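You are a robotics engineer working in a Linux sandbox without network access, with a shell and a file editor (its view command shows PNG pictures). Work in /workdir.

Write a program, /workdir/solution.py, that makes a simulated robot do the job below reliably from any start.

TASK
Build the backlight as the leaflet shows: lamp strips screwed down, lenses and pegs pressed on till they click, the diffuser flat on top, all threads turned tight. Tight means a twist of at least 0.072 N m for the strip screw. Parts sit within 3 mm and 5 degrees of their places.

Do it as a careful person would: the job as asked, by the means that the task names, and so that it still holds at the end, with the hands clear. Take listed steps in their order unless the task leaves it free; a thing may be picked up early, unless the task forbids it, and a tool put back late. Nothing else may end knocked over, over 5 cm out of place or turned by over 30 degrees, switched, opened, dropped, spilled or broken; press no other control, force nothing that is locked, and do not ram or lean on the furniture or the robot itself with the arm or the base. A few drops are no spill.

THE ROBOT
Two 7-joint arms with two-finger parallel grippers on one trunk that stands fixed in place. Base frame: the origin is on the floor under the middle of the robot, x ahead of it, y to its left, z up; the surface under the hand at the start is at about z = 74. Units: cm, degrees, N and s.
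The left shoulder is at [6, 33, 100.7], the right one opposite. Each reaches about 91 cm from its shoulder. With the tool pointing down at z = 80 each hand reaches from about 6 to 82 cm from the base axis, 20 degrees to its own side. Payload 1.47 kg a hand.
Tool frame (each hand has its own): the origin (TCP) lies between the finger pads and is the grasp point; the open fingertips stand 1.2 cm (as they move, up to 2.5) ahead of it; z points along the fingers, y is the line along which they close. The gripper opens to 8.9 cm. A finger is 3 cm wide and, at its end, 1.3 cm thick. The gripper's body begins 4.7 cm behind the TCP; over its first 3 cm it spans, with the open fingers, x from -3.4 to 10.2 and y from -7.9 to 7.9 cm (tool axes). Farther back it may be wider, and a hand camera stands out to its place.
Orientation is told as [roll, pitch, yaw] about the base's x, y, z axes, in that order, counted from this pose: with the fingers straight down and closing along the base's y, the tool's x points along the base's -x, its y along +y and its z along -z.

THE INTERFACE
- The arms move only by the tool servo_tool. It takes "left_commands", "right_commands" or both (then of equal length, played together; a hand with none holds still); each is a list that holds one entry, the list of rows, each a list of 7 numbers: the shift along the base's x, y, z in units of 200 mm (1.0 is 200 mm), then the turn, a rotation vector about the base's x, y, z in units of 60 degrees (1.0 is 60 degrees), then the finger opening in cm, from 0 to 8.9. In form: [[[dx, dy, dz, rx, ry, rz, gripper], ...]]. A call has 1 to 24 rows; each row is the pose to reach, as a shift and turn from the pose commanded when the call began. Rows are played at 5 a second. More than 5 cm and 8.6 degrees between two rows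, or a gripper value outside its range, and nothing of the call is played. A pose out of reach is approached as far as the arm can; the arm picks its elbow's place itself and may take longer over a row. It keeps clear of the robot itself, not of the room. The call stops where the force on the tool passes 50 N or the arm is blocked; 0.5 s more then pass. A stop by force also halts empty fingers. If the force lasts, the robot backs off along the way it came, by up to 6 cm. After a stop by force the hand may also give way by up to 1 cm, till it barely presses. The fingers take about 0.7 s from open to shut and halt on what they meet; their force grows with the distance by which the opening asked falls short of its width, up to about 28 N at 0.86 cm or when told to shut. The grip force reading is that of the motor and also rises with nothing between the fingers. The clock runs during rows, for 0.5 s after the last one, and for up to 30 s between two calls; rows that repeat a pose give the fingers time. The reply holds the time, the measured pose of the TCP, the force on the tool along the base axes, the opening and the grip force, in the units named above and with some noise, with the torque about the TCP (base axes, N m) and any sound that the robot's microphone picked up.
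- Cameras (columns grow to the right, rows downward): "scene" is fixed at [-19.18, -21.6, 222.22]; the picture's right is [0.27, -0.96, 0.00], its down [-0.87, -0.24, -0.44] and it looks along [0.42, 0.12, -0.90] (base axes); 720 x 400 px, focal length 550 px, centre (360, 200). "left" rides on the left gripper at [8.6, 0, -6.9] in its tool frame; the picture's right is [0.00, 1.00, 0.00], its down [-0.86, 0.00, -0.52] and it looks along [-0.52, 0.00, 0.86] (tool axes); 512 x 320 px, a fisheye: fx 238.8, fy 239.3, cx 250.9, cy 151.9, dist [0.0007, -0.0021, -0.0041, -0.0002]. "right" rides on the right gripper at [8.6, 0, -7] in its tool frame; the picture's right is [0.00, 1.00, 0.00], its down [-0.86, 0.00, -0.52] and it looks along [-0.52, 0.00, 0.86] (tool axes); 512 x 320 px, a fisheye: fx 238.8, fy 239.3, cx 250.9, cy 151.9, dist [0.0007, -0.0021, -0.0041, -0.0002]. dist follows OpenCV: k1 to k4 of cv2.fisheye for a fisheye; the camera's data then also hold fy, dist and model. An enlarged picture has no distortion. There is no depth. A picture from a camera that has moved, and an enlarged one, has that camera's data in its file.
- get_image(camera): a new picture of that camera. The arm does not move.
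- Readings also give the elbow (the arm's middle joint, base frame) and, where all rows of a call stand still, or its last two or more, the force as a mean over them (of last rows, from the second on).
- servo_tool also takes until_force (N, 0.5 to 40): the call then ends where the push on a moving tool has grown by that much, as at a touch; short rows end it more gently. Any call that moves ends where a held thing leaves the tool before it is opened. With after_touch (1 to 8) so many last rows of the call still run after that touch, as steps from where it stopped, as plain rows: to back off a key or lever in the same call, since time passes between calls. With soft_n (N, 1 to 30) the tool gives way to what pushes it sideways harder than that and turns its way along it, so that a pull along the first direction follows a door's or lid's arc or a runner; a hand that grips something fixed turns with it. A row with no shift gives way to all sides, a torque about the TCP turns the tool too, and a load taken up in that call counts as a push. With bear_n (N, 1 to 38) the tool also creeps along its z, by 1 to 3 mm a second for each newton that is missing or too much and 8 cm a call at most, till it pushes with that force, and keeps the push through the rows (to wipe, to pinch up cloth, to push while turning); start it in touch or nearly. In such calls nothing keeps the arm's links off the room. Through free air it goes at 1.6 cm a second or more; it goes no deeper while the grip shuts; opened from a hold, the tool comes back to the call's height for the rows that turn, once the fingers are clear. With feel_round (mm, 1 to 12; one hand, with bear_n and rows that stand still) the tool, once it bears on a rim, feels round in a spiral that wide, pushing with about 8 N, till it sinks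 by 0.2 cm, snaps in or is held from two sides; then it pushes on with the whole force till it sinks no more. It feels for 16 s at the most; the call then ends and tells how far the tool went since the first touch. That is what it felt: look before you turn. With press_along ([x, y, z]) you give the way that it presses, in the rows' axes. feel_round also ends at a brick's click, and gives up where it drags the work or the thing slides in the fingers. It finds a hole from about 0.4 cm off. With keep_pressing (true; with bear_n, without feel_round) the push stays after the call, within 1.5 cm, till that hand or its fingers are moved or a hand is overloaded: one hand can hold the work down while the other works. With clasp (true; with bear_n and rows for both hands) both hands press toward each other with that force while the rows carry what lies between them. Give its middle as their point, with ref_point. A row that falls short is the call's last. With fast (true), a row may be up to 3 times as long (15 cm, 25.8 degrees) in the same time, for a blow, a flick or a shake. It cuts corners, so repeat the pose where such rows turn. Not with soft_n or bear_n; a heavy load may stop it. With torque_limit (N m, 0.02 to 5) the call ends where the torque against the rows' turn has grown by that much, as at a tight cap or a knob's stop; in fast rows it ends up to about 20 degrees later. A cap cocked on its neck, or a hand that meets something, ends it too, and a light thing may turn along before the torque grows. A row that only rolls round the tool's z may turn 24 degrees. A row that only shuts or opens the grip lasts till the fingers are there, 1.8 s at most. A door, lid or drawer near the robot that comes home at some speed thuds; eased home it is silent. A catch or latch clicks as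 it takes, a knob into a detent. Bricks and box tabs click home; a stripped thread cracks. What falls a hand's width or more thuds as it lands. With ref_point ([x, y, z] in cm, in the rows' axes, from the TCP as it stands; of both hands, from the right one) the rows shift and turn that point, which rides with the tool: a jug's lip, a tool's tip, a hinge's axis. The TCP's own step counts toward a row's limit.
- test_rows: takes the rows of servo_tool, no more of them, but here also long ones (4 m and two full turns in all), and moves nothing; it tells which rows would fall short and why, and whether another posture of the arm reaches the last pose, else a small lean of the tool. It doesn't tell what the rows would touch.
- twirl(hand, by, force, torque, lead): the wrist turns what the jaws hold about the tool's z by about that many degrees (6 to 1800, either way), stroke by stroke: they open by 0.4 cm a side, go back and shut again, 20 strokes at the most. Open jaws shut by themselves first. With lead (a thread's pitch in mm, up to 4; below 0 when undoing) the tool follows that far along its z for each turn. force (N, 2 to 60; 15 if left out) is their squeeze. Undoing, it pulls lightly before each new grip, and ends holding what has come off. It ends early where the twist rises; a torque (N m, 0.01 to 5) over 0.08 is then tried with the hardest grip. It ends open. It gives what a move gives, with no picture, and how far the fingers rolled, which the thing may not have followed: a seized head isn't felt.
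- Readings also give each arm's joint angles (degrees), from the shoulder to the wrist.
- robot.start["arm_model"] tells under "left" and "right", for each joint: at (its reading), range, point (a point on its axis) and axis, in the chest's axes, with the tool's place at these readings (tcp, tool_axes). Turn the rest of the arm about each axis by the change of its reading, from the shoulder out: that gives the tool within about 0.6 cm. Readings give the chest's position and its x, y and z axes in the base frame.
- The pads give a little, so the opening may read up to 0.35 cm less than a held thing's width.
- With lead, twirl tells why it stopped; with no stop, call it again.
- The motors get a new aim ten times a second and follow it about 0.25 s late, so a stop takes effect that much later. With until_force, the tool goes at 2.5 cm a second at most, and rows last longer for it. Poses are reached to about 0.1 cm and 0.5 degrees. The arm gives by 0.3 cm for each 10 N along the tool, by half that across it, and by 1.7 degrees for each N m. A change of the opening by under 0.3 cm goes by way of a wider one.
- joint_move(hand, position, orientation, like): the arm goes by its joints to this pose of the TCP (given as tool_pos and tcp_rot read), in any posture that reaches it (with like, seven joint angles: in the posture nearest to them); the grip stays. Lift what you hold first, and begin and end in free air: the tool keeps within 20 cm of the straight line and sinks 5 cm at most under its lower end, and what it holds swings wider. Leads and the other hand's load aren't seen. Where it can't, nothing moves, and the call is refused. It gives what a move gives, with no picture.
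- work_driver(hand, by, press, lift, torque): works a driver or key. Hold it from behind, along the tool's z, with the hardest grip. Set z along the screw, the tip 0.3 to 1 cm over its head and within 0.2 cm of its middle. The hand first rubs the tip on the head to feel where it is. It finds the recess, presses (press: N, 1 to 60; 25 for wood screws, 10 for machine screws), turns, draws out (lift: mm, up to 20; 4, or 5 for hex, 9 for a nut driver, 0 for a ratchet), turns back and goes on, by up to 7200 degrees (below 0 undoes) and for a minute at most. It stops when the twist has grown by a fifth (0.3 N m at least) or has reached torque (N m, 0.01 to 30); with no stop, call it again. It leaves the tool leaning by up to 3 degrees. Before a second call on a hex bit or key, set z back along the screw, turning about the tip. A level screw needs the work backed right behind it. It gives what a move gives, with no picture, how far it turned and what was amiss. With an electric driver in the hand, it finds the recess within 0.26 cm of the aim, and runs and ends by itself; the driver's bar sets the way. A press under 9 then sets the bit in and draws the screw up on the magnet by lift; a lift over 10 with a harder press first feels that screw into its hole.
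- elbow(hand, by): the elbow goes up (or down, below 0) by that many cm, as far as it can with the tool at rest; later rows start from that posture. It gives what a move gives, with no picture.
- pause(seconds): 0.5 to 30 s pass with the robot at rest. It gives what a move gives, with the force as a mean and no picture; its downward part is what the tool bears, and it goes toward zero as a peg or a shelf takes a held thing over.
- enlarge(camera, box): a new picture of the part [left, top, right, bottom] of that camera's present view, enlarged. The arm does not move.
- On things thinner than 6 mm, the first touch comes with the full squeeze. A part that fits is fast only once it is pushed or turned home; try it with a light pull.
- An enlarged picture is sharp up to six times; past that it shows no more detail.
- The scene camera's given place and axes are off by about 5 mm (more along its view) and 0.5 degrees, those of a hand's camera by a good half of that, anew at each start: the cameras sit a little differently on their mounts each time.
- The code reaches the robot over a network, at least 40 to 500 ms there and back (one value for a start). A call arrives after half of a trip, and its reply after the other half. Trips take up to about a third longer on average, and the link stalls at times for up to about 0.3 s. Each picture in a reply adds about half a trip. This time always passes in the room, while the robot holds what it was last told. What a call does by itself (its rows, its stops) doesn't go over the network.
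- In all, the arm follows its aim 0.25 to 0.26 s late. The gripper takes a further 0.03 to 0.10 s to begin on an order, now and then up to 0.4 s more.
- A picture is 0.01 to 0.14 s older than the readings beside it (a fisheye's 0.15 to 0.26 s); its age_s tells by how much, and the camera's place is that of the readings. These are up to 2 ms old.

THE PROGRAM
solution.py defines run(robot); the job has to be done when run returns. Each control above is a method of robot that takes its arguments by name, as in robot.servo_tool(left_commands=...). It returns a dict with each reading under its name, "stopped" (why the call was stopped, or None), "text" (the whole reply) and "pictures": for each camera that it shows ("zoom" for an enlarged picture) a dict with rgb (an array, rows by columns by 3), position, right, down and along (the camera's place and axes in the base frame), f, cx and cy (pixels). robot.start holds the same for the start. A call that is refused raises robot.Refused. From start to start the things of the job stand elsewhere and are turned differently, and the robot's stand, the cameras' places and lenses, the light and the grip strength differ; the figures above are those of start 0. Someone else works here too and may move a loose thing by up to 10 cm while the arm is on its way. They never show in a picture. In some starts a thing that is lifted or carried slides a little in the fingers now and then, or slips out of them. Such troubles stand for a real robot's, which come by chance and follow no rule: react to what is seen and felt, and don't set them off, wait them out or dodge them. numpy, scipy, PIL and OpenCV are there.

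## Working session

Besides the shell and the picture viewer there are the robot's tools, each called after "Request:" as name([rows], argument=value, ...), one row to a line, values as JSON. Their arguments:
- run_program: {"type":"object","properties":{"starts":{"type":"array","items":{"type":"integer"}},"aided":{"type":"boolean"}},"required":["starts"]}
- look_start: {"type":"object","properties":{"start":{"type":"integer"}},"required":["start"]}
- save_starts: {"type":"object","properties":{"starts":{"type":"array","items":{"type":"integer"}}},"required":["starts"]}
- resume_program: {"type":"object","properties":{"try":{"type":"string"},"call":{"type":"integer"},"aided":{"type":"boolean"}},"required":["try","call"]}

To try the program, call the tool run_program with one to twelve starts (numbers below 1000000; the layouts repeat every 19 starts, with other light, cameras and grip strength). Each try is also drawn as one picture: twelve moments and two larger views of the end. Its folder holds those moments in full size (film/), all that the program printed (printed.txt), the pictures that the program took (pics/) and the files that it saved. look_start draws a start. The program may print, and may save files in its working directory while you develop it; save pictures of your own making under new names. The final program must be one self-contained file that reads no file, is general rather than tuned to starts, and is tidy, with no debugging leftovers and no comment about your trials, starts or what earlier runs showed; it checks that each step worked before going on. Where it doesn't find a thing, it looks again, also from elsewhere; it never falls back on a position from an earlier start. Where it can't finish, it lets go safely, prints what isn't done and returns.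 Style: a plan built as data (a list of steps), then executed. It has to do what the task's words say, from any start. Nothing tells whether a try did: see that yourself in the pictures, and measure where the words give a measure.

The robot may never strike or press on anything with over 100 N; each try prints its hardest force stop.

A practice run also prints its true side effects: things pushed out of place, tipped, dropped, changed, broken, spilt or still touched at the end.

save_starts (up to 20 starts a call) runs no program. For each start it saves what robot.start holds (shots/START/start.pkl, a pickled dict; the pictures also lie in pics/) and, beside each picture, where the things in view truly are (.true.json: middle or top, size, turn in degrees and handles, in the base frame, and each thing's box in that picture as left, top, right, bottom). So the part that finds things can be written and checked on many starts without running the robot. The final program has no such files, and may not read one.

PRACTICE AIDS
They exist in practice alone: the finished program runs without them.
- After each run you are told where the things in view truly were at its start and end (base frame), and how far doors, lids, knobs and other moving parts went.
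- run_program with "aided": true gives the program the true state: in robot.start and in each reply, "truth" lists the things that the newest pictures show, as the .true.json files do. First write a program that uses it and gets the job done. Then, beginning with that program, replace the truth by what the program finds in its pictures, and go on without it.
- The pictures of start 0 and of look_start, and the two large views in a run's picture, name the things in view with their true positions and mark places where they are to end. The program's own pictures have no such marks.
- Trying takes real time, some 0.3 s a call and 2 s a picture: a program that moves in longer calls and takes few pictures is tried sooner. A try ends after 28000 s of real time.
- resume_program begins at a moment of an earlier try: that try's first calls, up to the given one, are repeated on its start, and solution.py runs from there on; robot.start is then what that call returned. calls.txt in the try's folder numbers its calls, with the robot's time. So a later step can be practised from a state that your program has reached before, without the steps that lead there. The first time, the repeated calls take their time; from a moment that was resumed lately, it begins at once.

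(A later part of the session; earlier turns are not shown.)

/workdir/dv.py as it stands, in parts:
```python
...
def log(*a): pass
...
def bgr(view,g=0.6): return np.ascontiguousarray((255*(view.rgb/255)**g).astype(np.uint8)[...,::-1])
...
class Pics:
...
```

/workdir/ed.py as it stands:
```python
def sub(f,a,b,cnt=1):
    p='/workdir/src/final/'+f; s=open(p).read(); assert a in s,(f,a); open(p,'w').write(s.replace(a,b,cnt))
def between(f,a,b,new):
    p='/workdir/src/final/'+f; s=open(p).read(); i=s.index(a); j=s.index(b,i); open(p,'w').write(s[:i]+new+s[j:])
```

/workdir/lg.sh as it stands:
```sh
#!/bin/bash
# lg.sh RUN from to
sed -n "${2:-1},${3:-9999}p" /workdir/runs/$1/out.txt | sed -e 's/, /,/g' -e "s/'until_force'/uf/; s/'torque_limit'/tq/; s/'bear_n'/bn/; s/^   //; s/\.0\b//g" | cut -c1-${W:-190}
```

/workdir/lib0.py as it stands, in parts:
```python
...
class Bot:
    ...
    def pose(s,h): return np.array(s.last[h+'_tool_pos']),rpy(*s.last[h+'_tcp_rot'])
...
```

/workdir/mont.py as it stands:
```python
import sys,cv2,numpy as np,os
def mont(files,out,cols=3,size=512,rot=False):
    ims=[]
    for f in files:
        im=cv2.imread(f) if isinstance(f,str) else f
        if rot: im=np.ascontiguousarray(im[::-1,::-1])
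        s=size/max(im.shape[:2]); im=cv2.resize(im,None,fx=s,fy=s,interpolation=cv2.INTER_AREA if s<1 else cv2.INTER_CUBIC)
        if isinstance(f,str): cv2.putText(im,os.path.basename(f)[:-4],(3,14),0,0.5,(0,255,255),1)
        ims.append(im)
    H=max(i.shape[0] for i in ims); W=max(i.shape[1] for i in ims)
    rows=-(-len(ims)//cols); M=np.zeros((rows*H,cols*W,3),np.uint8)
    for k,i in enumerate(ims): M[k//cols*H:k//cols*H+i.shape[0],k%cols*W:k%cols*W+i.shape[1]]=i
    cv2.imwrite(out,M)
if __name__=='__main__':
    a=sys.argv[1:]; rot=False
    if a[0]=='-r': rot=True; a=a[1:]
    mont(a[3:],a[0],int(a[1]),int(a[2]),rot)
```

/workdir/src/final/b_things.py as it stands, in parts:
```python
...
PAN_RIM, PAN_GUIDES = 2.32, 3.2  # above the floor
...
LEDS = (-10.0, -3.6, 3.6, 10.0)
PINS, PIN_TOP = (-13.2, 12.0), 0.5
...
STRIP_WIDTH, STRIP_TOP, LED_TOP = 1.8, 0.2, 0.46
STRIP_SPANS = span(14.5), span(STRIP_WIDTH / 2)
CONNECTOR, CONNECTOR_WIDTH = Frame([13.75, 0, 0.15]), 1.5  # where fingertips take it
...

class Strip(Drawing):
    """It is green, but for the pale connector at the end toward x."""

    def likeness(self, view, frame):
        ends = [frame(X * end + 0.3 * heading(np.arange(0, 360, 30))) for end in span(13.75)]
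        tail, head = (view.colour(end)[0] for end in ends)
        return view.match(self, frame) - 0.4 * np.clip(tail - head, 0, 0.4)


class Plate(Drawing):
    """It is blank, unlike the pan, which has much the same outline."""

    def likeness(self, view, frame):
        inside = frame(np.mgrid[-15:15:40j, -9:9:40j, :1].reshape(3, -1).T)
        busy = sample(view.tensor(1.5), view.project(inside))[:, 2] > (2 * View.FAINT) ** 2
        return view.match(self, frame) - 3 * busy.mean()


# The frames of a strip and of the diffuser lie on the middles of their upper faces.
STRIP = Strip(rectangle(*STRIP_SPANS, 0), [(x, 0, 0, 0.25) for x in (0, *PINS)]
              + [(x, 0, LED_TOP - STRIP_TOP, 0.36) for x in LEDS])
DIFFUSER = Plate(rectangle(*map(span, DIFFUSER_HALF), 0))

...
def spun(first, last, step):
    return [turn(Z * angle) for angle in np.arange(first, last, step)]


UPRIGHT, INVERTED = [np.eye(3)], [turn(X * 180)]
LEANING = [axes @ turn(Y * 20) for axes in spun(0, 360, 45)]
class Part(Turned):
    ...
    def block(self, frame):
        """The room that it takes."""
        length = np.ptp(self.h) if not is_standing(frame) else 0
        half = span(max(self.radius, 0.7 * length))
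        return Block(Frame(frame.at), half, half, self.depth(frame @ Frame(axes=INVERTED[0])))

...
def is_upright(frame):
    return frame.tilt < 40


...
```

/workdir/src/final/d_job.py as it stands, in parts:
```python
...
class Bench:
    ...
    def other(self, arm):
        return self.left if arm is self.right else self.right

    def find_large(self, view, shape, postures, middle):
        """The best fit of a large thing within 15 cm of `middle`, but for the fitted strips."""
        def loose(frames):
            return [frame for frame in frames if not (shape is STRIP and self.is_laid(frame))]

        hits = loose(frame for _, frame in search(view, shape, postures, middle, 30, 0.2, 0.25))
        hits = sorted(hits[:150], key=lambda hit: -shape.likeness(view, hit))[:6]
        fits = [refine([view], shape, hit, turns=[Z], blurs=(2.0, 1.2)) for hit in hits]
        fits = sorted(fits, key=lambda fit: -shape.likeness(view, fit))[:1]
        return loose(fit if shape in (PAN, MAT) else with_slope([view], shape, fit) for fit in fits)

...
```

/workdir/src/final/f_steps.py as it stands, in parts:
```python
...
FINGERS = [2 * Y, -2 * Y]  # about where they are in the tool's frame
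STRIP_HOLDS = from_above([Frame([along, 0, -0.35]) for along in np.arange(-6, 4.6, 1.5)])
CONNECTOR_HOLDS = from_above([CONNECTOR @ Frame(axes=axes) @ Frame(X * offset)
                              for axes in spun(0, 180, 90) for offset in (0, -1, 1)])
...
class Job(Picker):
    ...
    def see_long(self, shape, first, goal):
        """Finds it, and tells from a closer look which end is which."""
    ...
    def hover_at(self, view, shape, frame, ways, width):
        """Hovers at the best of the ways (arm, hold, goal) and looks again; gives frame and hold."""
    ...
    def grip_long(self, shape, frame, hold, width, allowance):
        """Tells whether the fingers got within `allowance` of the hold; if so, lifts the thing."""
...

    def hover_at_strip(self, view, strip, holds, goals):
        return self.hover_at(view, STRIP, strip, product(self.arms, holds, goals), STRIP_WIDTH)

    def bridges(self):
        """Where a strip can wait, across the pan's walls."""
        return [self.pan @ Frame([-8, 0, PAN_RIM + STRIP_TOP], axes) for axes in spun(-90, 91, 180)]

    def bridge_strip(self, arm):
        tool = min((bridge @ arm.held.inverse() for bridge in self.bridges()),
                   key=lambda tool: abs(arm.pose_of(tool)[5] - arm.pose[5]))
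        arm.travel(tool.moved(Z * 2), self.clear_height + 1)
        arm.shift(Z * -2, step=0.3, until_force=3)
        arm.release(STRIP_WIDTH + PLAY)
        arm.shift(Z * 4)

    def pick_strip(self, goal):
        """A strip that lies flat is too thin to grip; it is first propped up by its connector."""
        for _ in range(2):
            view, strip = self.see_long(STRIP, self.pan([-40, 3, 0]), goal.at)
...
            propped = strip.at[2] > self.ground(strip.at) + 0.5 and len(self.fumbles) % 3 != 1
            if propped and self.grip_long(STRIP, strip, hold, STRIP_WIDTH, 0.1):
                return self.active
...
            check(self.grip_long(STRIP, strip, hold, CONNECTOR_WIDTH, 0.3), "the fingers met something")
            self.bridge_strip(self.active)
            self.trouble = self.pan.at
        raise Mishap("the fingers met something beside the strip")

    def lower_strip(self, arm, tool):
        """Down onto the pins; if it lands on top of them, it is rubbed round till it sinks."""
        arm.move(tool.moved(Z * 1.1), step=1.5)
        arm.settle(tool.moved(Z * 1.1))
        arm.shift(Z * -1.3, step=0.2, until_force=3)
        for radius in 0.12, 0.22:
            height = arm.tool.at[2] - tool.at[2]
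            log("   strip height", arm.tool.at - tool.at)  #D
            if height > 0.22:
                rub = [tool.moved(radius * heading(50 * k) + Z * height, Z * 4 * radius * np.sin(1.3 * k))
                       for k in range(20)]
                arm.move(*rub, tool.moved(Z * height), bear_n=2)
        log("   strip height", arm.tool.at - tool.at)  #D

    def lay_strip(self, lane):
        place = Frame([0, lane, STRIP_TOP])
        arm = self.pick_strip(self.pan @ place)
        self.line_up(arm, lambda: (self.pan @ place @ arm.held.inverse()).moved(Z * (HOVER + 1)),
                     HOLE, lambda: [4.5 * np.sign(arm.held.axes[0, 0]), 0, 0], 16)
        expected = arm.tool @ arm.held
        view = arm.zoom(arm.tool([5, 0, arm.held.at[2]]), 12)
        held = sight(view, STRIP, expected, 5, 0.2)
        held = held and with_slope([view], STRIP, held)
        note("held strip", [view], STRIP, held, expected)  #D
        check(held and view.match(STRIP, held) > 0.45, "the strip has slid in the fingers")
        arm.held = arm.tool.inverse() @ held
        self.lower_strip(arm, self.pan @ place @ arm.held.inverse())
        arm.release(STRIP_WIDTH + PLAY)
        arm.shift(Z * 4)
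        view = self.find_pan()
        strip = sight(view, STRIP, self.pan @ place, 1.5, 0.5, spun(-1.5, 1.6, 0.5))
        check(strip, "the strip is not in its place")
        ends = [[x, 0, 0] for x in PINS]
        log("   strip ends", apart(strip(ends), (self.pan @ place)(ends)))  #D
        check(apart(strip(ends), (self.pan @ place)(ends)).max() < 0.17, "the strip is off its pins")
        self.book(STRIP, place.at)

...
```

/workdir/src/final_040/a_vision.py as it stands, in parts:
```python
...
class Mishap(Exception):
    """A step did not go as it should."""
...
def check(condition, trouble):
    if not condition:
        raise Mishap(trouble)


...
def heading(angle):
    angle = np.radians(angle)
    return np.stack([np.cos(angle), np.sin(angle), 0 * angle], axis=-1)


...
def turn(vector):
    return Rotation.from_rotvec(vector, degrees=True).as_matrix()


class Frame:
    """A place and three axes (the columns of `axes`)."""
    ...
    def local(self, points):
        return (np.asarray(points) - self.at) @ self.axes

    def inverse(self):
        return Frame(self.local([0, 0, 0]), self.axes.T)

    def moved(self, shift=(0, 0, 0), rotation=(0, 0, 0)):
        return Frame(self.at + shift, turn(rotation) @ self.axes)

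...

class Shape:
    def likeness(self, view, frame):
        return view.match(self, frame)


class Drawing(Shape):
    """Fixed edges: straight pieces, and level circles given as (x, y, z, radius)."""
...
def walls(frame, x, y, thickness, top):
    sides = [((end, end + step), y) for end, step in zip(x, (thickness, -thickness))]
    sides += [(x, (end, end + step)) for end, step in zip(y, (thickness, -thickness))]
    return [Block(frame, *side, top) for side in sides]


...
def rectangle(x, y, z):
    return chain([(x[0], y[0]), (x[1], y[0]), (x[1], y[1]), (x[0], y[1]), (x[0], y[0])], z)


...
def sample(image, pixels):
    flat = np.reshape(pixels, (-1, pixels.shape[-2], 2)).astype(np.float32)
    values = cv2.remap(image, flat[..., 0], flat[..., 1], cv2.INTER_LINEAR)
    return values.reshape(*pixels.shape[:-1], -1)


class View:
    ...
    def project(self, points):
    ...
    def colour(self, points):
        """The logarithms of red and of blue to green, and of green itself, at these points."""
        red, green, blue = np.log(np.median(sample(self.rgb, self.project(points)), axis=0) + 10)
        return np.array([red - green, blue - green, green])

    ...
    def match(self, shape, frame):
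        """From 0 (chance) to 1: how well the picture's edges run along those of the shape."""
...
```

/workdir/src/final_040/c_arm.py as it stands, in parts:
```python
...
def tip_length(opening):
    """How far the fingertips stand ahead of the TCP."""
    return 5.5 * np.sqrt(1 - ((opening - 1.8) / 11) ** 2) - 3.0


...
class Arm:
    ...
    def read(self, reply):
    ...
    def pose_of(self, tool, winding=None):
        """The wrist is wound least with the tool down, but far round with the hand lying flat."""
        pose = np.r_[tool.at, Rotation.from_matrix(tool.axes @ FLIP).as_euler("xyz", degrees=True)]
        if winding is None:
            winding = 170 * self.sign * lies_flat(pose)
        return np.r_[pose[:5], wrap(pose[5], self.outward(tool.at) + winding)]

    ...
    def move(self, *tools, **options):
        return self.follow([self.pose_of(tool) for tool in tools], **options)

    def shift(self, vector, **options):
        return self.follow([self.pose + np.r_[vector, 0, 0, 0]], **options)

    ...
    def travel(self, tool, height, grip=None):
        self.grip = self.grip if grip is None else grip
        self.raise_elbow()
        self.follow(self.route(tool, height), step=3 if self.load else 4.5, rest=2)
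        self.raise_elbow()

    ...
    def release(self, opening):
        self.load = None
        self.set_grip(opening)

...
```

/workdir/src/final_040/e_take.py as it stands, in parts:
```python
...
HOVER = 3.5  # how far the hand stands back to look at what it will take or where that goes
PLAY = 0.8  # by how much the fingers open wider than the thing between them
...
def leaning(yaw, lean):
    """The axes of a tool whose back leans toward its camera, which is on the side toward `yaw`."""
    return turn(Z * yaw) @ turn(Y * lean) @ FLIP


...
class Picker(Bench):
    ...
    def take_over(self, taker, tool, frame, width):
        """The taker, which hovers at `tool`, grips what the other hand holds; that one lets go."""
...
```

Request:
run_program(starts=[1,3,12,13,6,7,9,10], aided=true)

```text
start 1: the program ran to its end; ended at 255 s after 130 calls; force stops 0; side effects: none; picture: runs/041_start1/film.png
truly, at the start (base frame, cm): backlight pan middle [39.3, -5.4, 76.0], turned -92.0 degrees; diffuser plate middle [42.7, -38.1, 77.1], turned -177.0 degrees; lamp strip middle [44.8, 35.7, 76.1], turned 0.0 degrees; lamp strip middle [44.8, 32.3, 76.1], turned 0.0 degrees; strip screw middle [56.2, 0.3, 74.5], turned -38.0 degrees; lamp lens middle [42.9, 28.9, 74.8], turned 131.0 degrees; lamp lens middle [57.9, 6.5, 74.4], turned 131.0 degrees; lamp lens middle [50.9, 41.0, 74.4], turned -19.0 degrees; lamp lens middle [56.9, 11.2, 74.4], turned -135.0 degrees; lamp lens middle [61.8, 30.5, 74.4], turned -32.0 degrees; lamp lens middle [27.5, 34.0, 74.4], turned -130.0 degrees; lamp lens middle [62.8, 26.0, 74.4], turned -67.0 degrees; lamp lens middle [57.8, 39.6, 74.4], turned 11.0 degrees; support peg middle [46.3, 41.0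, 75.4], turned -58.0 degrees; support peg middle [32.0, 39.7, 75.4], turned 138.0 degrees; support peg middle [42.4, 24.2, 75.8], turned 96.0 degrees
truly, at the end (base frame, cm): backlight pan middle [39.3, -5.4, 76.0], turned -92.0 degrees; diffuser plate middle [42.7, -38.1, 77.1], turned -177.0 degrees; lamp strip middle [43.8, -5.5, 75.4], turned -92.0 degrees; lamp strip middle [34.8, -5.3, 75.4], turned -92.0 degrees; strip screw middle [56.2, 0.3, 74.5], turned -38.0 degrees; lamp lens middle [42.9, 28.9, 74.8], turned 131.0 degrees; lamp lens middle [57.9, 6.5, 74.4], turned 131.0 degrees; lamp lens middle [50.9, 41.0, 74.4], turned -19.0 degrees; lamp lens middle [56.9, 11.2, 74.4], turned -135.0 degrees; lamp lens middle [61.8, 30.5, 74.4], turned -32.0 degrees; lamp lens middle [27.5, 34.0, 74.4], turned -130.0 degrees; lamp lens middle [62.8, 26.0, 74.4], turned -67.0 degrees; lamp lens middle [57.8, 39.6, 74.4], turned 11.0 degrees; support peg middle [46.3, 41.0, 75.4], turned -58.0 degrees; support peg middle [32.0, 39.7, 75.4], turned 138.0 degrees; support peg middle [42.4, 24.2, 75.8], turned 96.0 degrees
lay a lamp strip on its pins: the left hand lost what it held
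lay a lamp strip on its pins: the left hand lost what it held

start 3: the program ran to its end; ended at 764 s after 323 calls; force stops 0; side effects: none; picture: runs/041_start3/film.png
truly, at the start (base frame, cm): backlight pan middle [42.4, -9.8, 76.0], turned -89.0 degrees; diffuser plate middle [45.8, -43.0, 77.1], turned -180.0 degrees; lamp strip middle [44.8, 30.7, 76.1], turned 0.0 degrees; lamp strip middle [44.8, 27.3, 76.1], turned 0.0 degrees; strip screw middle [44.0, 19.2, 74.9], turned 173.0 degrees; lamp lens middle [47.8, 33.9, 74.4], turned -156.0 degrees; lamp lens middle [27.8, 31.7, 74.4], turned -126.0 degrees; lamp lens middle [27.7, 13.8, 74.4], turned 124.0 degrees; lamp lens middle [32.3, 22.3, 74.8], turned 16.0 degrees; lamp lens middle [27.6, -8.5, 74.4], turned -159.0 degrees; lamp lens middle [40.7, 24.8, 74.8], turned -90.0 degrees; lamp lens middle [62.1, 18.6, 74.4], turned 152.0 degrees; lamp lens middle [31.4, 12.3, 74.8], turned 172.0 degrees; support peg middle [65.9, 22.1, 75.0], turned 143.0 degrees; support peg middle [59.7, 13.0, 75.8], turned -18.0 degrees; support peg middle [60.0, -6.7, 75.4], turned 149.0 degrees
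truly, at the end (base frame, cm): backlight pan middle [42.6, -9.8, 76.0], turned -90.0 degrees; diffuser plate middle [45.8, -43.0, 77.1], turned -180.0 degrees; lamp strip middle [47.1, -9.8, 75.4], turned -90.0 degrees; lamp strip middle [41.0, 8.5, 77.4], turned -48.0 degrees; strip screw middle [44.0, 19.2, 74.9], turned 173.0 degrees; lamp lens middle [47.8, 33.9, 74.4], turned -156.0 degrees; lamp lens middle [27.8, 31.7, 74.4], turned -126.0 degrees; lamp lens middle [27.7, 13.8, 74.4], turned 124.0 degrees; lamp lens middle [32.3, 22.3, 74.8], turned 16.0 degrees; lamp lens middle [27.6, -8.5, 74.4], turned -159.0 degrees; lamp lens middle [40.7, 24.8, 74.8], turned -90.0 degrees; lamp lens middle [62.1, 18.6, 74.4], turned 152.0 degrees; lamp lens middle [31.4, 12.3, 74.8], turned 172.0 degrees; support peg middle [65.9, 22.1, 75.0], turned 143.0 degrees; support peg middle [59.7, 13.0, 75.8], turned -18.0 degrees; support peg middle [60.0, -6.7, 75.4], turned 149.0 degrees
lay a lamp strip on its pins: the left hand lost what it held
lay a lamp strip on its pins: the left hand lost what it held
lay a lamp strip on its pins: the left hand lost what it held
lay a lamp strip on its pins: the fingers did not shut on the thing as they should
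lay a lamp strip on its pins: the fingers met something
lay a lamp strip on its pins: the fingers met something
lay a lamp strip on its pins: the fingers met something
lay a lamp strip on its pins: the fingers met something
lay a lamp strip on its pins: the fingers met something
lay a lamp strip on its pins: the fingers met something
lay a lamp strip on its pins: the fingers met something
Not done: lay a lamp strip on its pins

start 12: the program ran to its end; ended at 684 s after 246 calls; force stops 0; side effects: none; picture: runs/041_start12/film.png
truly, at the start (base frame, cm): backlight pan middle [38.2, -15.7, 76.0], turned -87.0 degrees; diffuser plate middle [38.0, -47.1, 77.1], turned -180.0 degrees; lamp strip middle [39.8, 25.7, 76.1], turned 0.0 degrees; lamp strip middle [39.8, 22.3, 76.1], turned 0.0 degrees; strip screw middle [34.6, 12.1, 74.9], turned 6.0 degrees; lamp lens middle [33.7, 17.8, 74.8], turned -80.0 degrees; lamp lens middle [33.7, 30.0, 74.4], turned -111.0 degrees; lamp lens middle [28.6, 29.5, 74.4], turned -86.0 degrees; lamp lens middle [60.2, 12.2, 75.2], turned 180.0 degrees; lamp lens middle [27.3, 13.5, 74.8], turned 90.0 degrees; lamp lens middle [46.9, 30.7, 74.4], turned 59.0 degrees; lamp lens middle [56.6, -3.0, 74.4], turned 25.0 degrees; lamp lens middle [22.1, 14.1, 74.4], turned 11.0 degrees; support peg middle [30.3, 16.5, 75.8], turned 146.0 degrees; support peg middle [52.6, -16.4, 75.4], turned -80.0 degrees; support peg middle [60.4, 20.1, 75.8], turned -140.0 degrees
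truly, at the end (base frame, cm): backlight pan middle [38.2, -15.6, 76.0], turned -87.0 degrees; diffuser plate middle [38.0, -47.1, 77.1], turned -180.0 degrees; lamp strip middle [42.7, -15.4, 75.4], turned -87.0 degrees; lamp strip middle [33.7, -15.8, 75.1], turned -87.0 degrees; lamp lens middle [33.8, 17.9, 74.8], turned -80.0 degrees; lamp lens middle [33.7, 30.0, 74.4], turned -111.0 degrees; lamp lens middle [28.6, 29.5, 74.4], turned -86.0 degrees; lamp lens middle [60.2, 12.2, 75.2], turned 180.0 degrees; lamp lens middle [27.3, 13.5, 74.8], turned 90.0 degrees; lamp lens middle [46.9, 30.7, 74.4], turned 59.0 degrees; lamp lens middle [56.6, -3.0, 74.4], turned 25.0 degrees; lamp lens middle [22.1, 14.1, 74.4], turned 11.0 degrees; support peg middle [32.6, 18.4, 75.0], turned 14.0 degrees; support peg middle [52.6, -16.4, 75.4], turned -80.0 degrees; support peg middle [60.4, 20.1, 75.8], turned -140.0 degrees; support peg middle [27.0, 9.0, 75.8], turned -121.0 degrees
lay a lamp strip on its pins: the left hand lost what it held
lay a lamp strip on its pins: the left hand lost what it held
lay a lamp strip on its pins: the left hand lost what it held
lay a lamp strip on its pins: the fingers did not shut on the thing as they should
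lay a lamp strip on its pins: the fingers did not shut on the thing as they should
lay a lamp strip on its pins: the fingers did not shut on the thing as they should
lay a lamp strip on its pins: the fingers did not shut on the thing as they should

start 13: the program ran to its end; ended at 193 s after 97 calls; force stops 0; side effects: none; picture: runs/041_start13/film.png
truly, at the start (base frame, cm): backlight pan middle [42.3, -21.0, 76.0], turned -90.0 degrees; diffuser plate middle [44.3, -52.9, 77.1], turned 177.0 degrees; lamp strip middle [44.8, 20.7, 76.1], turned 0.0 degrees; lamp strip middle [44.8, 17.3, 76.1], turned 0.0 degrees; strip screw middle [38.0, 26.3, 74.5], turned 100.0 degrees; lamp lens middle [32.5, 7.8, 74.8], turned -40.0 degrees; lamp lens middle [31.3, 2.3, 74.8], turned 123.0 degrees; lamp lens middle [49.7, 25.7, 74.4], turned -73.0 degrees; lamp lens middle [43.8, 8.4, 74.8], turned -105.0 degrees; lamp lens middle [27.4, -0.6, 74.4], turned -168.0 degrees; lamp lens middle [30.7, 13.1, 74.8], turned -154.0 degrees; lamp lens middle [63.6, -4.8, 74.4], turned 158.0 degrees; lamp lens middle [59.8, -21.4, 74.4], turned 103.0 degrees; support peg middle [27.0, 3.9, 75.4], turned 88.0 degrees; support peg middle [43.3, 24.6, 75.4], turned 24.0 degrees; support peg middle [27.3, -17.9, 75.4], turned -24.0 degrees
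truly, at the end (base frame, cm): backlight pan middle [42.2, -20.9, 76.0], turned -90.0 degrees; diffuser plate middle [44.3, -52.9, 77.1], turned 177.0 degrees; lamp strip middle [46.7, -20.9, 75.4], turned -90.0 degrees; lamp strip middle [37.7, -20.9, 75.4], turned -90.0 degrees; lamp lens middle [32.5, 7.8, 74.8], turned -40.0 degrees; lamp lens middle [31.3, 2.3, 74.8], turned 123.0 degrees; lamp lens middle [49.7, 25.7, 74.4], turned -73.0 degrees; lamp lens middle [43.8, 8.4, 74.8], turned -105.0 degrees; lamp lens middle [27.4, -0.6, 74.4], turned -168.0 degrees; lamp lens middle [30.7, 13.1, 74.8], turned -154.0 degrees; lamp lens middle [63.6, -4.8, 74.4], turned 158.0 degrees; lamp lens middle [59.8, -21.4, 74.4], turned 103.0 degrees; support peg middle [27.0, 3.9, 75.4], turned 88.0 degrees; support peg middle [43.3, 24.6, 75.4], turned 24.0 degrees; support peg middle [27.3, -17.9, 75.4], turned -24.0 degrees; support peg middle [56.4, -9.4, 75.4], turned 157.0 degrees

start 6: the program ran to its end; ended at 560 s after 255 calls; force stops 0; side effects: none; picture: runs/041_start6/film.png
truly, at the start (base frame, cm): backlight pan middle [47.3, -16.0, 76.0], turned -90.0 degrees; diffuser plate middle [47.5, -48.5, 77.1], turned 174.0 degrees; lamp strip middle [49.8, 25.7, 76.1], turned 0.0 degrees; lamp strip middle [49.8, 22.3, 76.1], turned 0.0 degrees; lamp lens middle [68.5, 9.5, 74.4], turned 134.0 degrees; lamp lens middle [49.5, 13.6, 74.8], turned -73.0 degrees; lamp lens middle [61.9, 1.7, 74.4], turned -124.0 degrees; lamp lens middle [66.2, -6.9, 74.4], turned 35.0 degrees; lamp lens middle [42.0, 13.9, 74.8], turned 67.0 degrees; lamp lens middle [40.0, 29.6, 74.4], turned -72.0 degrees; lamp lens middle [32.9, 1.0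, 74.4], turned 17.0 degrees; lamp lens middle [35.1, 18.9, 74.8], turned 91.0 degrees; support peg middle [32.2, -3.5, 75.4], turned -112.0 degrees; support peg middle [65.6, -14.1, 75.4], turned 124.0 degrees; support peg middle [66.5, 15.2, 75.4], turned 124.0 degrees; support peg middle [65.7, -27.7, 75.4], turned 0.0 degrees
truly, at the end (base frame, cm): backlight pan middle [47.3, -15.9, 76.0], turned -90.0 degrees; diffuser plate middle [47.5, -48.5, 77.1], turned 174.0 degrees; lamp strip middle [51.8, -15.9, 75.4], turned -90.0 degrees; lamp strip middle [42.8, -15.9, 75.1], turned -90.0 degrees; strip screw middle [64.5, -2.8, 74.5], turned -153.0 degrees; lamp lens middle [68.5, 9.5, 74.4], turned 134.0 degrees; lamp lens middle [49.8, 14.2, 74.8], turned -72.0 degrees; lamp lens middle [61.9, 1.7, 74.4], turned -124.0 degrees; lamp lens middle [66.2, -6.9, 74.4], turned 35.0 degrees; lamp lens middle [42.0, 13.9, 74.8], turned 67.0 degrees; lamp lens middle [40.0, 29.6, 74.4], turned -72.0 degrees; lamp lens middle [32.9, 1.0, 74.4], turned 17.0 degrees; lamp lens middle [35.1, 18.9, 74.8], turned 91.0 degrees; support peg middle [32.2, -3.5, 75.4], turned -112.0 degrees; support peg middle [65.6, -14.1, 75.4], turned 124.0 degrees; support peg middle [66.5, 15.2, 75.4], turned 124.0 degrees
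lay a lamp strip on its pins: the left hand lost what it held
lay a lamp strip on its pins: the left hand lost what it held
lay a lamp strip on its pins: the strip is off its pins
lay a lamp strip on its pins: the strip is off its pins

start 7: the program ran to its end; ended at 248 s after 117 calls; force stops 0; side effects: none; picture: runs/041_start7/film.png
truly, at the start (base frame, cm): backlight pan middle [42.1, -14.8, 76.0], turned -90.0 degrees; diffuser plate middle [42.3, -48.8, 77.1], turned 169.0 degrees; lamp strip middle [44.8, 25.7, 76.1], turned 0.0 degrees; lamp strip middle [44.8, 22.3, 76.1], turned 0.0 degrees; lamp lens middle [27.1, 24.0, 74.4], turned -79.0 degrees; lamp lens middle [60.1, -1.7, 74.4], turned -90.0 degrees; lamp lens middle [27.3, 8.0, 74.4], turned 72.0 degrees; lamp lens middle [51.2, 30.7, 74.4], turned 159.0 degrees; lamp lens middle [31.1, 10.4, 74.8], turned -92.0 degrees; lamp lens middle [33.5, 29.5, 74.4], turned 32.0 degrees; lamp lens middle [60.6, -21.7, 74.4], turned -64.0 degrees; lamp lens middle [60.9, -7.8, 74.4], turned 42.0 degrees; support peg middle [32.3, 16.6, 75.8], turned 71.0 degrees; support peg middle [27.2, -10.1, 75.4], turned -7.0 degrees; support peg middle [39.6, 17.8, 75.8], turned -112.0 degrees; support peg middle [27.1, -5.4, 75.4], turned 157.0 degrees
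truly, at the end (base frame, cm): backlight pan middle [42.1, -14.8, 76.0], turned -90.0 degrees; diffuser plate middle [42.3, -48.8, 77.1], turned 169.0 degrees; lamp strip middle [46.6, -14.8, 75.4], turned -90.0 degrees; lamp strip middle [37.6, -14.8, 75.4], turned -90.0 degrees; lamp lens middle [27.1, 24.0, 74.4], turned -79.0 degrees; lamp lens middle [60.1, -1.7, 74.4], turned -90.0 degrees; lamp lens middle [27.3, 8.0, 74.4], turned 72.0 degrees; lamp lens middle [51.2, 30.7, 74.4], turned 159.0 degrees; lamp lens middle [31.1, 10.4, 74.8], turned -92.0 degrees; lamp lens middle [33.5, 29.5, 74.4], turned 32.0 degrees; lamp lens middle [60.6, -21.7, 74.4], turned -64.0 degrees; lamp lens middle [60.9, -7.8, 74.4], turned 42.0 degrees; support peg middle [32.3, 16.6, 75.8], turned 71.0 degrees; support peg middle [27.2, -10.1, 75.4], turned -7.0 degrees; support peg middle [39.6, 17.8, 75.8], turned -112.0 degrees; support peg middle [27.1, -5.4, 75.4], turned 157.0 degrees

start 9: the program ran to its end; ended at 286 s after 149 calls; force stops 0; side effects: none; picture: runs/041_start9/film.png
truly, at the start (base frame, cm): backlight pan middle [46.4, -15.3, 76.0], turned -90.0 degrees; diffuser plate middle [46.9, -48.9, 77.1], turned 177.0 degrees; lamp strip middle [49.8, 25.7, 76.1], turned 0.0 degrees; lamp strip middle [49.8, 22.3, 76.1], turned 0.0 degrees; lamp lens middle [37.1, 11.0, 74.8], turned 107.0 degrees; lamp lens middle [62.7, -14.7, 74.4], turned -155.0 degrees; lamp lens middle [48.9, 19.9, 74.8], turned 110.0 degrees; lamp lens middle [39.9, 30.1, 74.4], turned 3.0 degrees; lamp lens middle [32.4, 0.0, 74.4], turned -23.0 degrees; lamp lens middle [32.2, 13.0, 74.4], turned -35.0 degrees; lamp lens middle [37.4, 20.1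, 74.8], turned -18.0 degrees; lamp lens middle [50.1, 29.6, 74.4], turned 140.0 degrees; support peg middle [63.0, 6.9, 75.8], turned -18.0 degrees; support peg middle [58.4, 29.5, 75.4], turned 34.0 degrees; support peg middle [65.7, 5.7, 76.2], turned 89.0 degrees; support peg middle [61.1, -8.6, 75.4], turned 102.0 degrees
truly, at the end (base frame, cm): backlight pan middle [46.5, -15.3, 76.0], turned -90.0 degrees; diffuser plate middle [46.9, -48.9, 77.1], turned 177.0 degrees; lamp strip middle [50.9, -15.3, 75.4], turned -90.0 degrees; lamp strip middle [42.0, -15.3, 75.4], turned -90.0 degrees; strip screw middle [64.2, -9.0, 74.5], turned -180.0 degrees; lamp lens middle [37.1, 11.0, 74.8], turned 107.0 degrees; lamp lens middle [62.7, -14.7, 74.4], turned -155.0 degrees; lamp lens middle [48.9, 19.9, 74.8], turned 110.0 degrees; lamp lens middle [39.9, 30.1, 74.4], turned 3.0 degrees; lamp lens middle [32.4, 0.0, 74.4], turned -23.0 degrees; lamp lens middle [32.2, 13.0, 74.4], turned -35.0 degrees; lamp lens middle [37.4, 20.1, 74.8], turned -18.0 degrees; lamp lens middle [50.1, 29.6, 74.4], turned 140.0 degrees; support peg middle [63.0, 6.9, 75.8], turned -18.0 degrees; support peg middle [58.4, 29.5, 75.4], turned 34.0 degrees; support peg middle [65.7, 5.7, 76.2], turned 89.0 degrees
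lay a lamp strip on its pins: the left hand lost what it held

start 10: the program ran to its end; ended at 515 s after 239 calls; force stops 0; side effects: none; picture: runs/041_start10/film.png
truly, at the start (base frame, cm): backlight pan middle [38.2, -25.2, 76.0], turned -91.0 degrees; diffuser plate middle [42.4, -58.5, 77.1], turned 175.0 degrees; lamp strip middle [44.8, 15.7, 76.1], turned 0.0 degrees; lamp strip middle [44.8, 12.3, 76.1], turned 0.0 degrees; strip screw middle [43.2, 7.1, 74.9], turned -149.0 degrees; lamp lens middle [27.4, 15.1, 74.4], turned 75.0 degrees; lamp lens middle [57.6, 19.4, 74.4], turned 42.0 degrees; lamp lens middle [34.9, 21.1, 74.4], turned -131.0 degrees; lamp lens middle [61.6, -21.8, 74.4], turned -168.0 degrees; lamp lens middle [27.8, 11.2, 74.4], turned -21.0 degrees; lamp lens middle [53.4, 21.2, 74.4], turned 98.0 degrees; lamp lens middle [44.7, 20.1, 74.4], turned 172.0 degrees; lamp lens middle [61.9, -30.8, 74.4], turned 80.0 degrees; support peg middle [54.8, -15.1, 75.4], turned 143.0 degrees; support peg middle [62.3, 0.3, 74.6], turned 89.0 degrees; support peg middle [29.9, 20.8, 75.4], turned 44.0 degrees
truly, at the end (base frame, cm): backlight pan middle [38.2, -25.2, 76.0], turned -91.0 degrees; diffuser plate middle [42.4, -58.5, 77.1], turned 175.0 degrees; lamp strip middle [44.9, 16.0, 76.1], turned -1.0 degrees; lamp strip middle [44.9, 12.6, 76.1], turned 0.0 degrees; strip screw middle [43.2, 7.4, 74.9], turned -149.0 degrees; strip screw middle [64.9, 9.0, 75.3], turned -37.0 degrees; lamp lens middle [27.4, 15.1, 74.4], turned 75.0 degrees; lamp lens middle [57.6, 19.4, 74.4], turned 42.0 degrees; lamp lens middle [34.9, 21.1, 74.4], turned -131.0 degrees; lamp lens middle [61.6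, -21.8, 74.4], turned -168.0 degrees; lamp lens middle [27.8, 11.2, 74.4], turned -21.0 degrees; lamp lens middle [53.4, 21.2, 74.4], turned 98.0 degrees; lamp lens middle [44.7, 20.1, 74.4], turned 172.0 degrees; lamp lens middle [61.9, -30.8, 74.4], turned 80.0 degrees; support peg middle [54.8, -15.1, 75.4], turned 143.0 degrees; support peg middle [62.3, 0.3, 74.6], turned 89.0 degrees
drive: the right hand lost what it held
drive: the right hand lost what it held
```

```bash
cd /workdir; for d in runs/0[2-4]*_start*; do [ -f $d/out.txt ] || continue; python3 - $d <<'E'
import sys
L=open(sys.argv[1]+'/out.txt').read().split('\n')
n=sum(l.startswith('   grasp') and l.split()[1][0].isdigit() for l in L)
nat=[l[10:45] for i,l in enumerate(L) if 'MISHAP' in l and ('lost what' in l or 'has slid in' in l) and not any('X DROPPED' in m for m in L[max(0,i-3):i])]
print(sys.argv[1][5:],n,nat)
E
done | awk '{g+=$2; if ($3!="[]") print} END {print g, "grasps"}' | cut -c1-200 | tail -40; python3 - <<'E'
exec(open('dv.py').read())
ims=[]
for r in ('041_start6','041_start12','041_start3'):
    P=Pics(r); f=[f for f in P.fits if f[0]=='ends'][-1]; ims.append(cv2.resize(bgr(P[f[2][0]],0.8),(400,400)))
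    ims.append(cv2.resize(bgr(P[max(P.d) if r!='041_start3' else max(P.d)-2],0.8),(400,400)))
cv2.imwrite('tmp/a.png',np.vstack([np.hstack(ims[::2]),np.hstack(ims[1::2])]))
E
```

```text
031_start6 7 ['he right hand lost what it held', 't has slid in the fingers']
032_start16 5 ['he screwdriver has slid in the fing']
032_start4 12 ['turn a screw tight the right hand l']
032_start9 11 ['turn a screw tight the screwdriver ']
033_start1 9 ['press a lens on the right hand lost']
033_start16 11 ['turn a screw tight the screwdriver ']
033_start18 11 ['start a screw by hand the right han', 'turn a screw tight the right hand l', 'turn a screw tight the right hand l']
033_start4 12 ['turn a screw tight the right hand l', 'turn a screw tight the screwdriver ']
035_start17 29 ['lay a lamp strip on its pins the ri', 'lay a lamp strip on its pins the ri', 'press a lens on the right hand lost']
036_start0 1 ['he right hand lost what it held']
036_start1 1 ['he right hand lost what it held']
036_start18 8 ['start a screw by hand the right han']
036_start2 1 ['he right hand lost what it held']
036_start5 1 ['he right hand lost what it held']
036_start6 1 ['he right hand lost what it held']
036_start7 1 ['he right hand lost what it held']
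036_start8 1 ['he right hand lost what it held']
036_start9 1 ['he right hand lost what it held']
037_start0 2 ['lay the diffuser on top the right h']
037_start1 2 ['lay the diffuser on top the right h']
037_start18 9 ['start a screw by hand the left hand']
037_start2 2 ['lay the diffuser on top the right h']
037_start4 1 ['lay the diffuser on top the right h']
037_start5 1 ['lay the diffuser on top the right h']
037_start6 1 ['lay the diffuser on top the right h']
037_start7 1 ['lay the diffuser on top the right h']
037_start8 1 ['lay the diffuser on top the right h']
037_start9 1 ['lay the diffuser on top the right h']
038_start10 12 ['fetch+drop the right hand lost what']
038_start4 11 ['fetch+drop the left hand lost what ']
038_start5 1 ['lay the diffuser on top the right h']
038_start6 1 ['lay the diffuser on top the right h']
038_start7 1 ['lay the diffuser on top the right h']
038_start8 1 ['lay the diffuser on top the right h']
039_start5 10 ['lay a lamp strip on its pins the ri', 'lay a lamp strip on its pins the ri']
039_start9 15 ['drive the screwdriver has slid in t']
040_start10 25 ['drive the screwdriver has slid in t', 'drive the screwdriver has slid in t', 'drive the screwdriver has slid in t', 'drive the screwdriver has slid in t', 'drive the screwdriver has s
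040_start16 13 ['drive the screwdriver has slid in t']
040_start3 7 ['lay a lamp strip on its pins the ri']
1355 grasps
```

View /workdir/tmp/a.png

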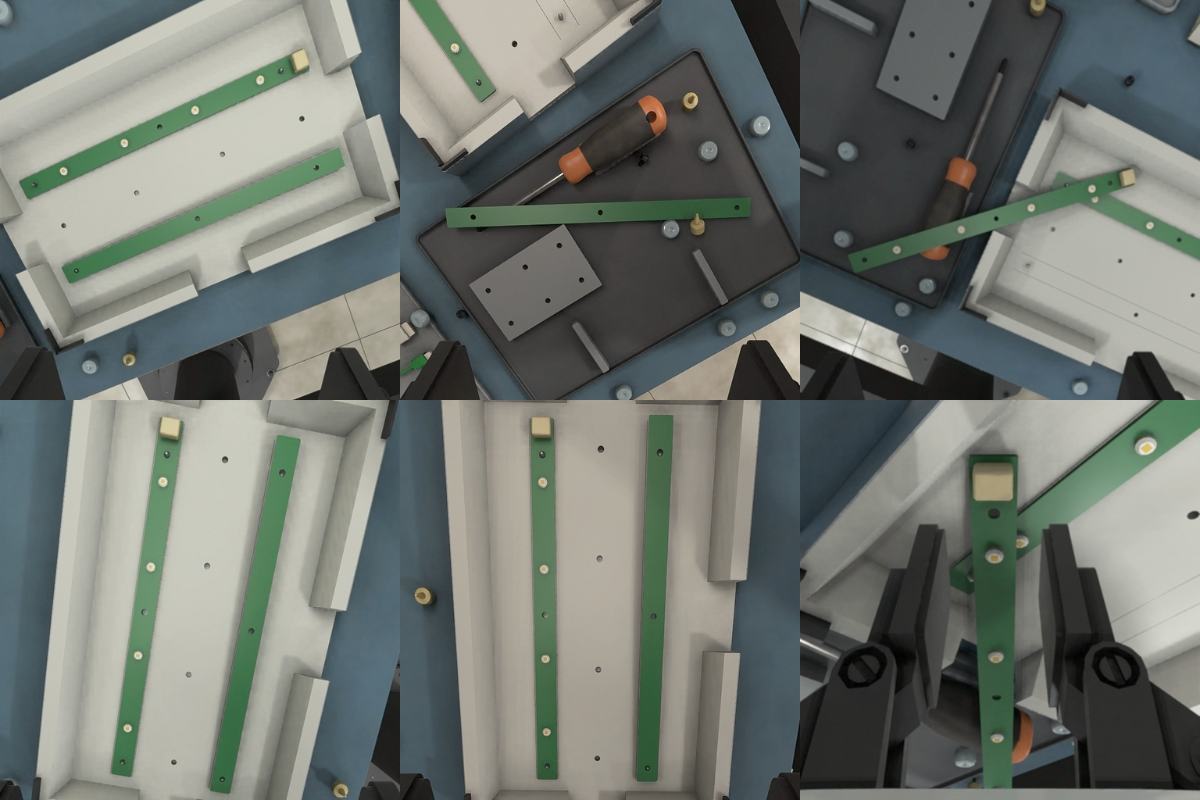

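```bash
cd /workdir; for s in 6 12; do W=130 ./lg.sh 041_start$s 10 900 | grep "^locate STRIP\|^ends\|^long\|^held\|^grasp\|height" | tail -n 14 | cut -c1-120; done; python3 - <<'E'
exec(open('dv.py').read())
for r in ('041_start6','041_start12','041_start3','040_start1','040_start4'):
    P=Pics(r); out=[]
    for f in P.fits:
        if f[0]=='ends':
            v=P[f[2][0]]; F=Frame(f[3],f[4])
            led=np.median([v.colour(F(X*x+Z*0.2+0.2*heading(np.arange(0,360,30))))[0] for x in LEDS])
            body=v.colour(F(np.outer([-12,-8,-6,-2,2,6,8],X)))[0]
            out.append('%.2f/%.2f'%(led,body))
    print(r,*out)
E
```

```text
long STRIP [49,50] [0.62,0.49] [42.54,-15.84,75.6] y-91.3 t1 TRUE [42.6,-15.9] [74.3,75.9] -91 179
grasp 1.77 [1.8] [0.04,-0,2.15]
held strip STRIP [52] [0.47] [42.76,-15.65,79.55] y-90.4 t0 d [-0.02,0.08,0] TRUE [42.8,-15.8] [78.5,79.6] -90 180
strip height [-0,-0.09,0.67]
strip height [-0.05,0.03,0.55]
strip height [-0.07,0.03,0.51]
locate STRIP [57] [0.62] [42.72,-15.87,75.44] y-90.5 t1 TRUE [42.7,-15.9] [74.3,75.9] -90 179
ends STRIP [58] [0.6] [42.71,-15.87,75.44] y-90.4 t1 TRUE [42.7,-15.9] [74.3,75.9] -90 179
long STRIP [58,59] [0.62,0.56] [42.7,-15.85,75.62] y-90.4 t1 TRUE [42.7,-15.9] [74.3,75.9] -90 179
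grasp 1.79 [1.8] [0.01,0,2.11]
held strip STRIP [61] [0.51] [42.79,-15.76,79.67] y-89.8 t0 d [0,-0.04,0] TRUE [42.8,-15.7] [78.7,79.7] -90 180
strip height [0.03,-0.06,0.62]
strip height [-0.07,-0.02,0.69]
strip height [0.04,0,0.57]
locate STRIP [60] [0.53] [38.78,12.93,74.72] y-29.9 t0 TRUE [38.8,12.9] [73.7,75.9] -30 178
ends STRIP [61] [0.64] [38.85,12.88,75.33] y-29.8 t2 TRUE [38.8,12.9] [73.7,75.9] -30 178
long STRIP [61,62] [0.64,0.59] [38.83,12.89,75.31] y-29.9 t2 TRUE [38.8,12.9] [73.7,75.9] -30 178
long STRIP [61,63] [0.63,0.33] [38.82,12.9,75.3] y-29.8 t2 TRUE [38.8,12.9] [73.7,75.9] -30 178
grasp 0.33 [1.5] [-14.71,0,2.68]
locate STRIP [66] NONE
locate STRIP [67] [0.55] [38.77,12.93,74.72] y-29.9 t0 TRUE [38.8,12.9] [73.7,75.9] -30 178
ends STRIP [68] [0.63] [38.85,12.91,75.31] y-29.9 t2 TRUE [38.8,12.9] [73.7,75.9] -30 178
long STRIP [68,69] [0.63,0.6] [38.81,12.89,75.31] y-29.8 t2 TRUE [38.8,12.9] [73.7,75.9] -30 178
grasp 1.78 [1.8] [0.04,-0,2.14]
held strip STRIP [71] [0.46] [33.7,-16.15,79.62] y-87.4 t0 d [-0.02,-0.18,0] TRUE [33.7,-16] [78.6,79.6] -87 180
strip height [-0.04,-0.04,0.68]
strip height [-0.02,0.03,0.64]
strip height [0.02,0.03,0.54]
041_start6 0.03/-0.60 0.03/-0.50 0.00/-0.54 0.01/-0.46 -0.68/-0.59 -0.48/-0.51 -0.46/-0.45
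041_start12 0.07/-0.51 0.06/-0.35 0.06/-0.38 0.07/-0.38 -0.49/-0.50 -0.45/-0.45 -0.41/-0.43 -0.38/-0.42 -0.37/-0.42
041_start3 0.04/-0.59 0.03/-0.37 0.03/-0.56 0.03/-0.59 0.03/-0.40 0.04/-0.41 0.03/-0.45 0.03/-0.40 0.03/-0.47 0.02/-0.49 0.03/-0.47 0.03/-0.47
040_start1 0.06/-0.58 0.05/-0.54 0.04/-0.66 0.05/-0.43 0.05/-0.45 0.05/-0.46 0.05/-0.46 0.05/-0.46 0.04/-0.43 0.05/-0.43
040_start4 0.05/-0.59 -0.34/-0.32 -0.46/-0.35 0.04/-0.39 0.04/-0.58 0.04/-0.42 0.04/-0.39
```

```bash
cd /workdir; python3 - <<'E'
exec(open('ed.py').read())
sub('a_vision.py',"""class Shape:
    def likeness""","""OVER = Frame(axes=turn(X * 180))


class Shape:
    faces = [Frame()]  # the ways in which a large thing may lie

    def likeness""")
between('b_things.py',"class Strip(Drawing):","class Plate(",'''class Strip(Shape):
    """It is green; on its face are pale lamps, and a pale connector at the end toward x."""

    faces = [Frame(), OVER]
    outline, holes = rectangle(*STRIP_SPANS, 0), [(x, 0, 0, 0.25) for x in (0, *PINS)]
    back = Drawing(outline, holes)
    face = Drawing(outline, holes + [(x, 0, LED_TOP - STRIP_TOP, 0.36) for x in LEDS])

    def edges(self, eye):
        return (self.face if eye[2] > 0 else self.back).edges(eye)

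    def likeness(self, view, frame):
        middle = sample(view.rgb, view.project(frame(np.outer(np.linspace(-14, 14, 140), X))))
        redness = np.log((middle[:, 0] + 10.0) / (middle[:, 1] + 10.0))
        if is_upright(frame):
            wrong = 0.4 * np.clip(np.median(redness[:5]) - np.median(redness[-5:]), 0, 0.4)
        else:
            wrong = 5 * max(0, np.mean(redness > np.median(redness) + 0.25) - 0.05)
        return view.match(self, frame) - wrong


''')
between('b_things.py',"STRIP = Strip(rectangle","DIFFUSER = Plate","STRIP = Strip()\n")
sub('b_things.py',"UPRIGHT, INVERTED = [np.eye(3)], [turn(X * 180)]","UPRIGHT, INVERTED = [np.eye(3)], [OVER.axes]")
sub('b_things.py',"frame @ Frame(axes=INVERTED[0])","frame @ OVER")
sub('d_job.py',"frame @ Frame(axes=INVERTED[0])","frame @ OVER")
sub('d_job.py',"""        hits = sorted(hits[:150], key=lambda hit: -shape.likeness(view, hit))[:6]
""","""        hits = [hit @ face for hit in hits[:120] for face in shape.faces]
        hits = sorted(hits, key=lambda hit: -shape.likeness(view, hit))[:6]
""")
between('f_steps.py',"    def hover_at_strip","    def lower_strip",'''    def hover_at_strip(self, view, strip, holds, goals):
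        face = Frame() if is_upright(strip) else OVER
        ways = [(arm, face @ hold, goal @ face) for arm, hold, goal in product(self.arms, holds, goals)]
        return self.hover_at(view, STRIP, strip, ways, STRIP_WIDTH)

    def bridges(self):
        """Where a strip can wait, across the pan's walls."""
        return [self.pan @ Frame([-8, 0, PAN_RIM + STRIP_TOP], axes) for axes in spun(-90, 91, 180)]

    def bridge_strip(self, arm):
        face = OVER if is_upright(arm.held) else Frame()
        tool = min((bridge @ face @ arm.held.inverse() for bridge in self.bridges()),
                   key=lambda tool: abs(arm.pose_of(tool)[5] - arm.pose[5]))
        arm.travel(tool.moved(Z * 2), self.clear_height + 1 + (180 - tool.tilt) / 4)
        arm.shift(Z * -2, step=0.3, until_force=3)
        arm.release(STRIP_WIDTH + PLAY)
        arm.move(back(arm.tool, 4))
        self.trouble = self.pan.at

    def turn_strip_over(self, giver):
        """The hands meet nearly level, and the other one takes the strip from its other face."""
        taker = self.other(giver)
        meeting = np.array([self.pan.at[0], 0, self.table + 26])
        giver.travel(Frame(meeting, leaning(90 * giver.sign, 65)), self.clear_height)
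        strip = giver.tool @ giver.held
        spot = strip(strip.local(giver.tool(X * -5.5)) * X)
        tool = Frame(spot, leaning(90 * taker.sign, 65)) @ Frame(Z * (0.8 - tip_length(2)))
        self.active = None
        taker.travel(back(tool, 10), 0, STRIP_WIDTH + 2.5)
        taker.move(back(tool, HOVER), step=2)
        self.take_over(taker, tool, strip, STRIP_WIDTH)
        self.bridge_strip(taker)

    def pick_strip(self, goal):
        """A strip that lies flat is too thin to grip; it is first propped up by its connector."""
        for _ in range(3):
            view, strip = self.see_long(STRIP, self.pan([-40, 3, 0]), goal.at)
            strip, hold = self.hover_at_strip(view, strip, STRIP_HOLDS, [goal])
            if not is_upright(strip):
                check(self.grip_long(STRIP, strip, hold, STRIP_WIDTH, 0.1), "it cannot be gripped")
                self.turn_strip_over(self.active)
                continue
            ground = max(map(self.ground, (strip @ hold)(FINGERS)))
            propped = strip(hold.at * X)[2] > ground + 0.5
            worth_trying = (propped, False, True)[len(self.fumbles) % 3]
            if worth_trying and self.grip_long(STRIP, strip, hold, STRIP_WIDTH, 0.1):
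                return self.active
            strip, hold = self.hover_at_strip(view, strip, CONNECTOR_HOLDS, self.bridges())
            check(self.grip_long(STRIP, strip, hold, CONNECTOR_WIDTH, 0.3), "it cannot be gripped")
            self.bridge_strip(self.active)
        raise Mishap("it cannot be gripped")

''')
sub('f_steps.py',"""        check(strip, "the strip is not in its place")""","""        check(strip, "the strip is not in its place")
        check(STRIP.likeness(view, strip) > STRIP.likeness(view, strip @ OVER), "it lies face down")""")
E
grep -n "giver.move(back" -B6 -A2 src/final/e_take.py | head -0
python3 - <<'E'
exec(open('dv.py').read())
class B(Bench):
    def __init__(s): pass
    def is_laid(s,f): return False
for r in ('041_start6','041_start12','041_start3','040_start1','040_start4','035_start4','035_start9'):
    P=Pics(r); out=[]
    for f in P.fits:
        if f[0]=='ends' and f[1]=='STRIP':
            v=P[f[2][0]]; F=Frame(f[3],f[4]); out.append('%.2f/%.2f'%(STRIP.likeness(v,F),STRIP.likeness(v,F@OVER)))
    print(r,*out); out=[]
    for f in P.fits:
        if f[0]=='sight' and f[1]=='STRIP' and abs(f[3][2]-75.1)<0.05:
            v=P[f[2][0]]; F=Frame(f[3],f[4]); out.append('%.2f/%.2f'%(STRIP.likeness(v,F),STRIP.likeness(v,F@OVER)))
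    print('   laid',*out)
for r,i in (('041_start12',60),('041_start12',67),('041_start6',57)):
    v=Pics(r)[i]
    for h in (2,0.7):
        print([(F.at.round(1),round(F.yaw),round(F.tilt),round(STRIP.likeness(v,F),2)) for F in B().find_large(v,STRIP,spun(0,360,2),np.r_[v.camera.at[:2],74+h])])
E
```

```text
041_start6 0.92/0.33 0.91/0.37 0.75/0.35 0.89/0.28 0.56/0.94 0.62/0.95 0.60/0.89
   laid 0.86/0.19 0.52/0.78 0.47/0.78 0.52/0.78
041_start12 0.91/0.33 0.90/0.33 0.91/0.43 0.91/0.34 0.64/0.94 0.64/0.96 0.63/0.95 0.64/0.94 0.62/0.94
   laid 0.85/0.18 0.53/0.79
041_start3 0.92/0.30 0.92/0.47 0.92/0.34 0.91/0.18 0.93/0.42 0.93/0.40 0.92/0.43 0.93/0.41 0.93/0.42 0.93/0.38 0.93/0.41 0.93/0.40
   laid 0.85/0.18
040_start1 0.92/0.23 0.92/0.30 0.91/0.20 0.92/0.40 0.90/0.26 0.90/0.26 0.88/0.24 0.89/0.31 0.90/0.29 0.91/0.34
   laid 0.73/0.20 0.72/0.23
040_start4 0.92/0.30 0.58/0.03 0.61/0.25 0.92/0.32 0.92/0.37 0.92/0.32 0.94/0.32
   laid 0.85/0.19 0.87/0.10
035_start4
   laid 0.85/0.22 0.88/0.15
035_start9
   laid 0.85/0.35 0.86/0.12
[(array([38.9, 12.9, 75.3]), -30, 178, np.float64(0.84))]
[(array([38.8, 12.9, 74.7]), -30, 180, np.float64(0.79))]
[(array([38.8, 12.9, 75.2]), -30, 178, np.float64(0.84))]
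[(array([38.8, 12.9, 75. ]), -30, 178, np.float64(0.84))]
[(array([ 42.7, -15.8,  75.5]), -90, 178, np.float64(0.86))]
[(array([ 51.9, -15.8,  74.7]), -90, 0, np.float64(0.81))]
```

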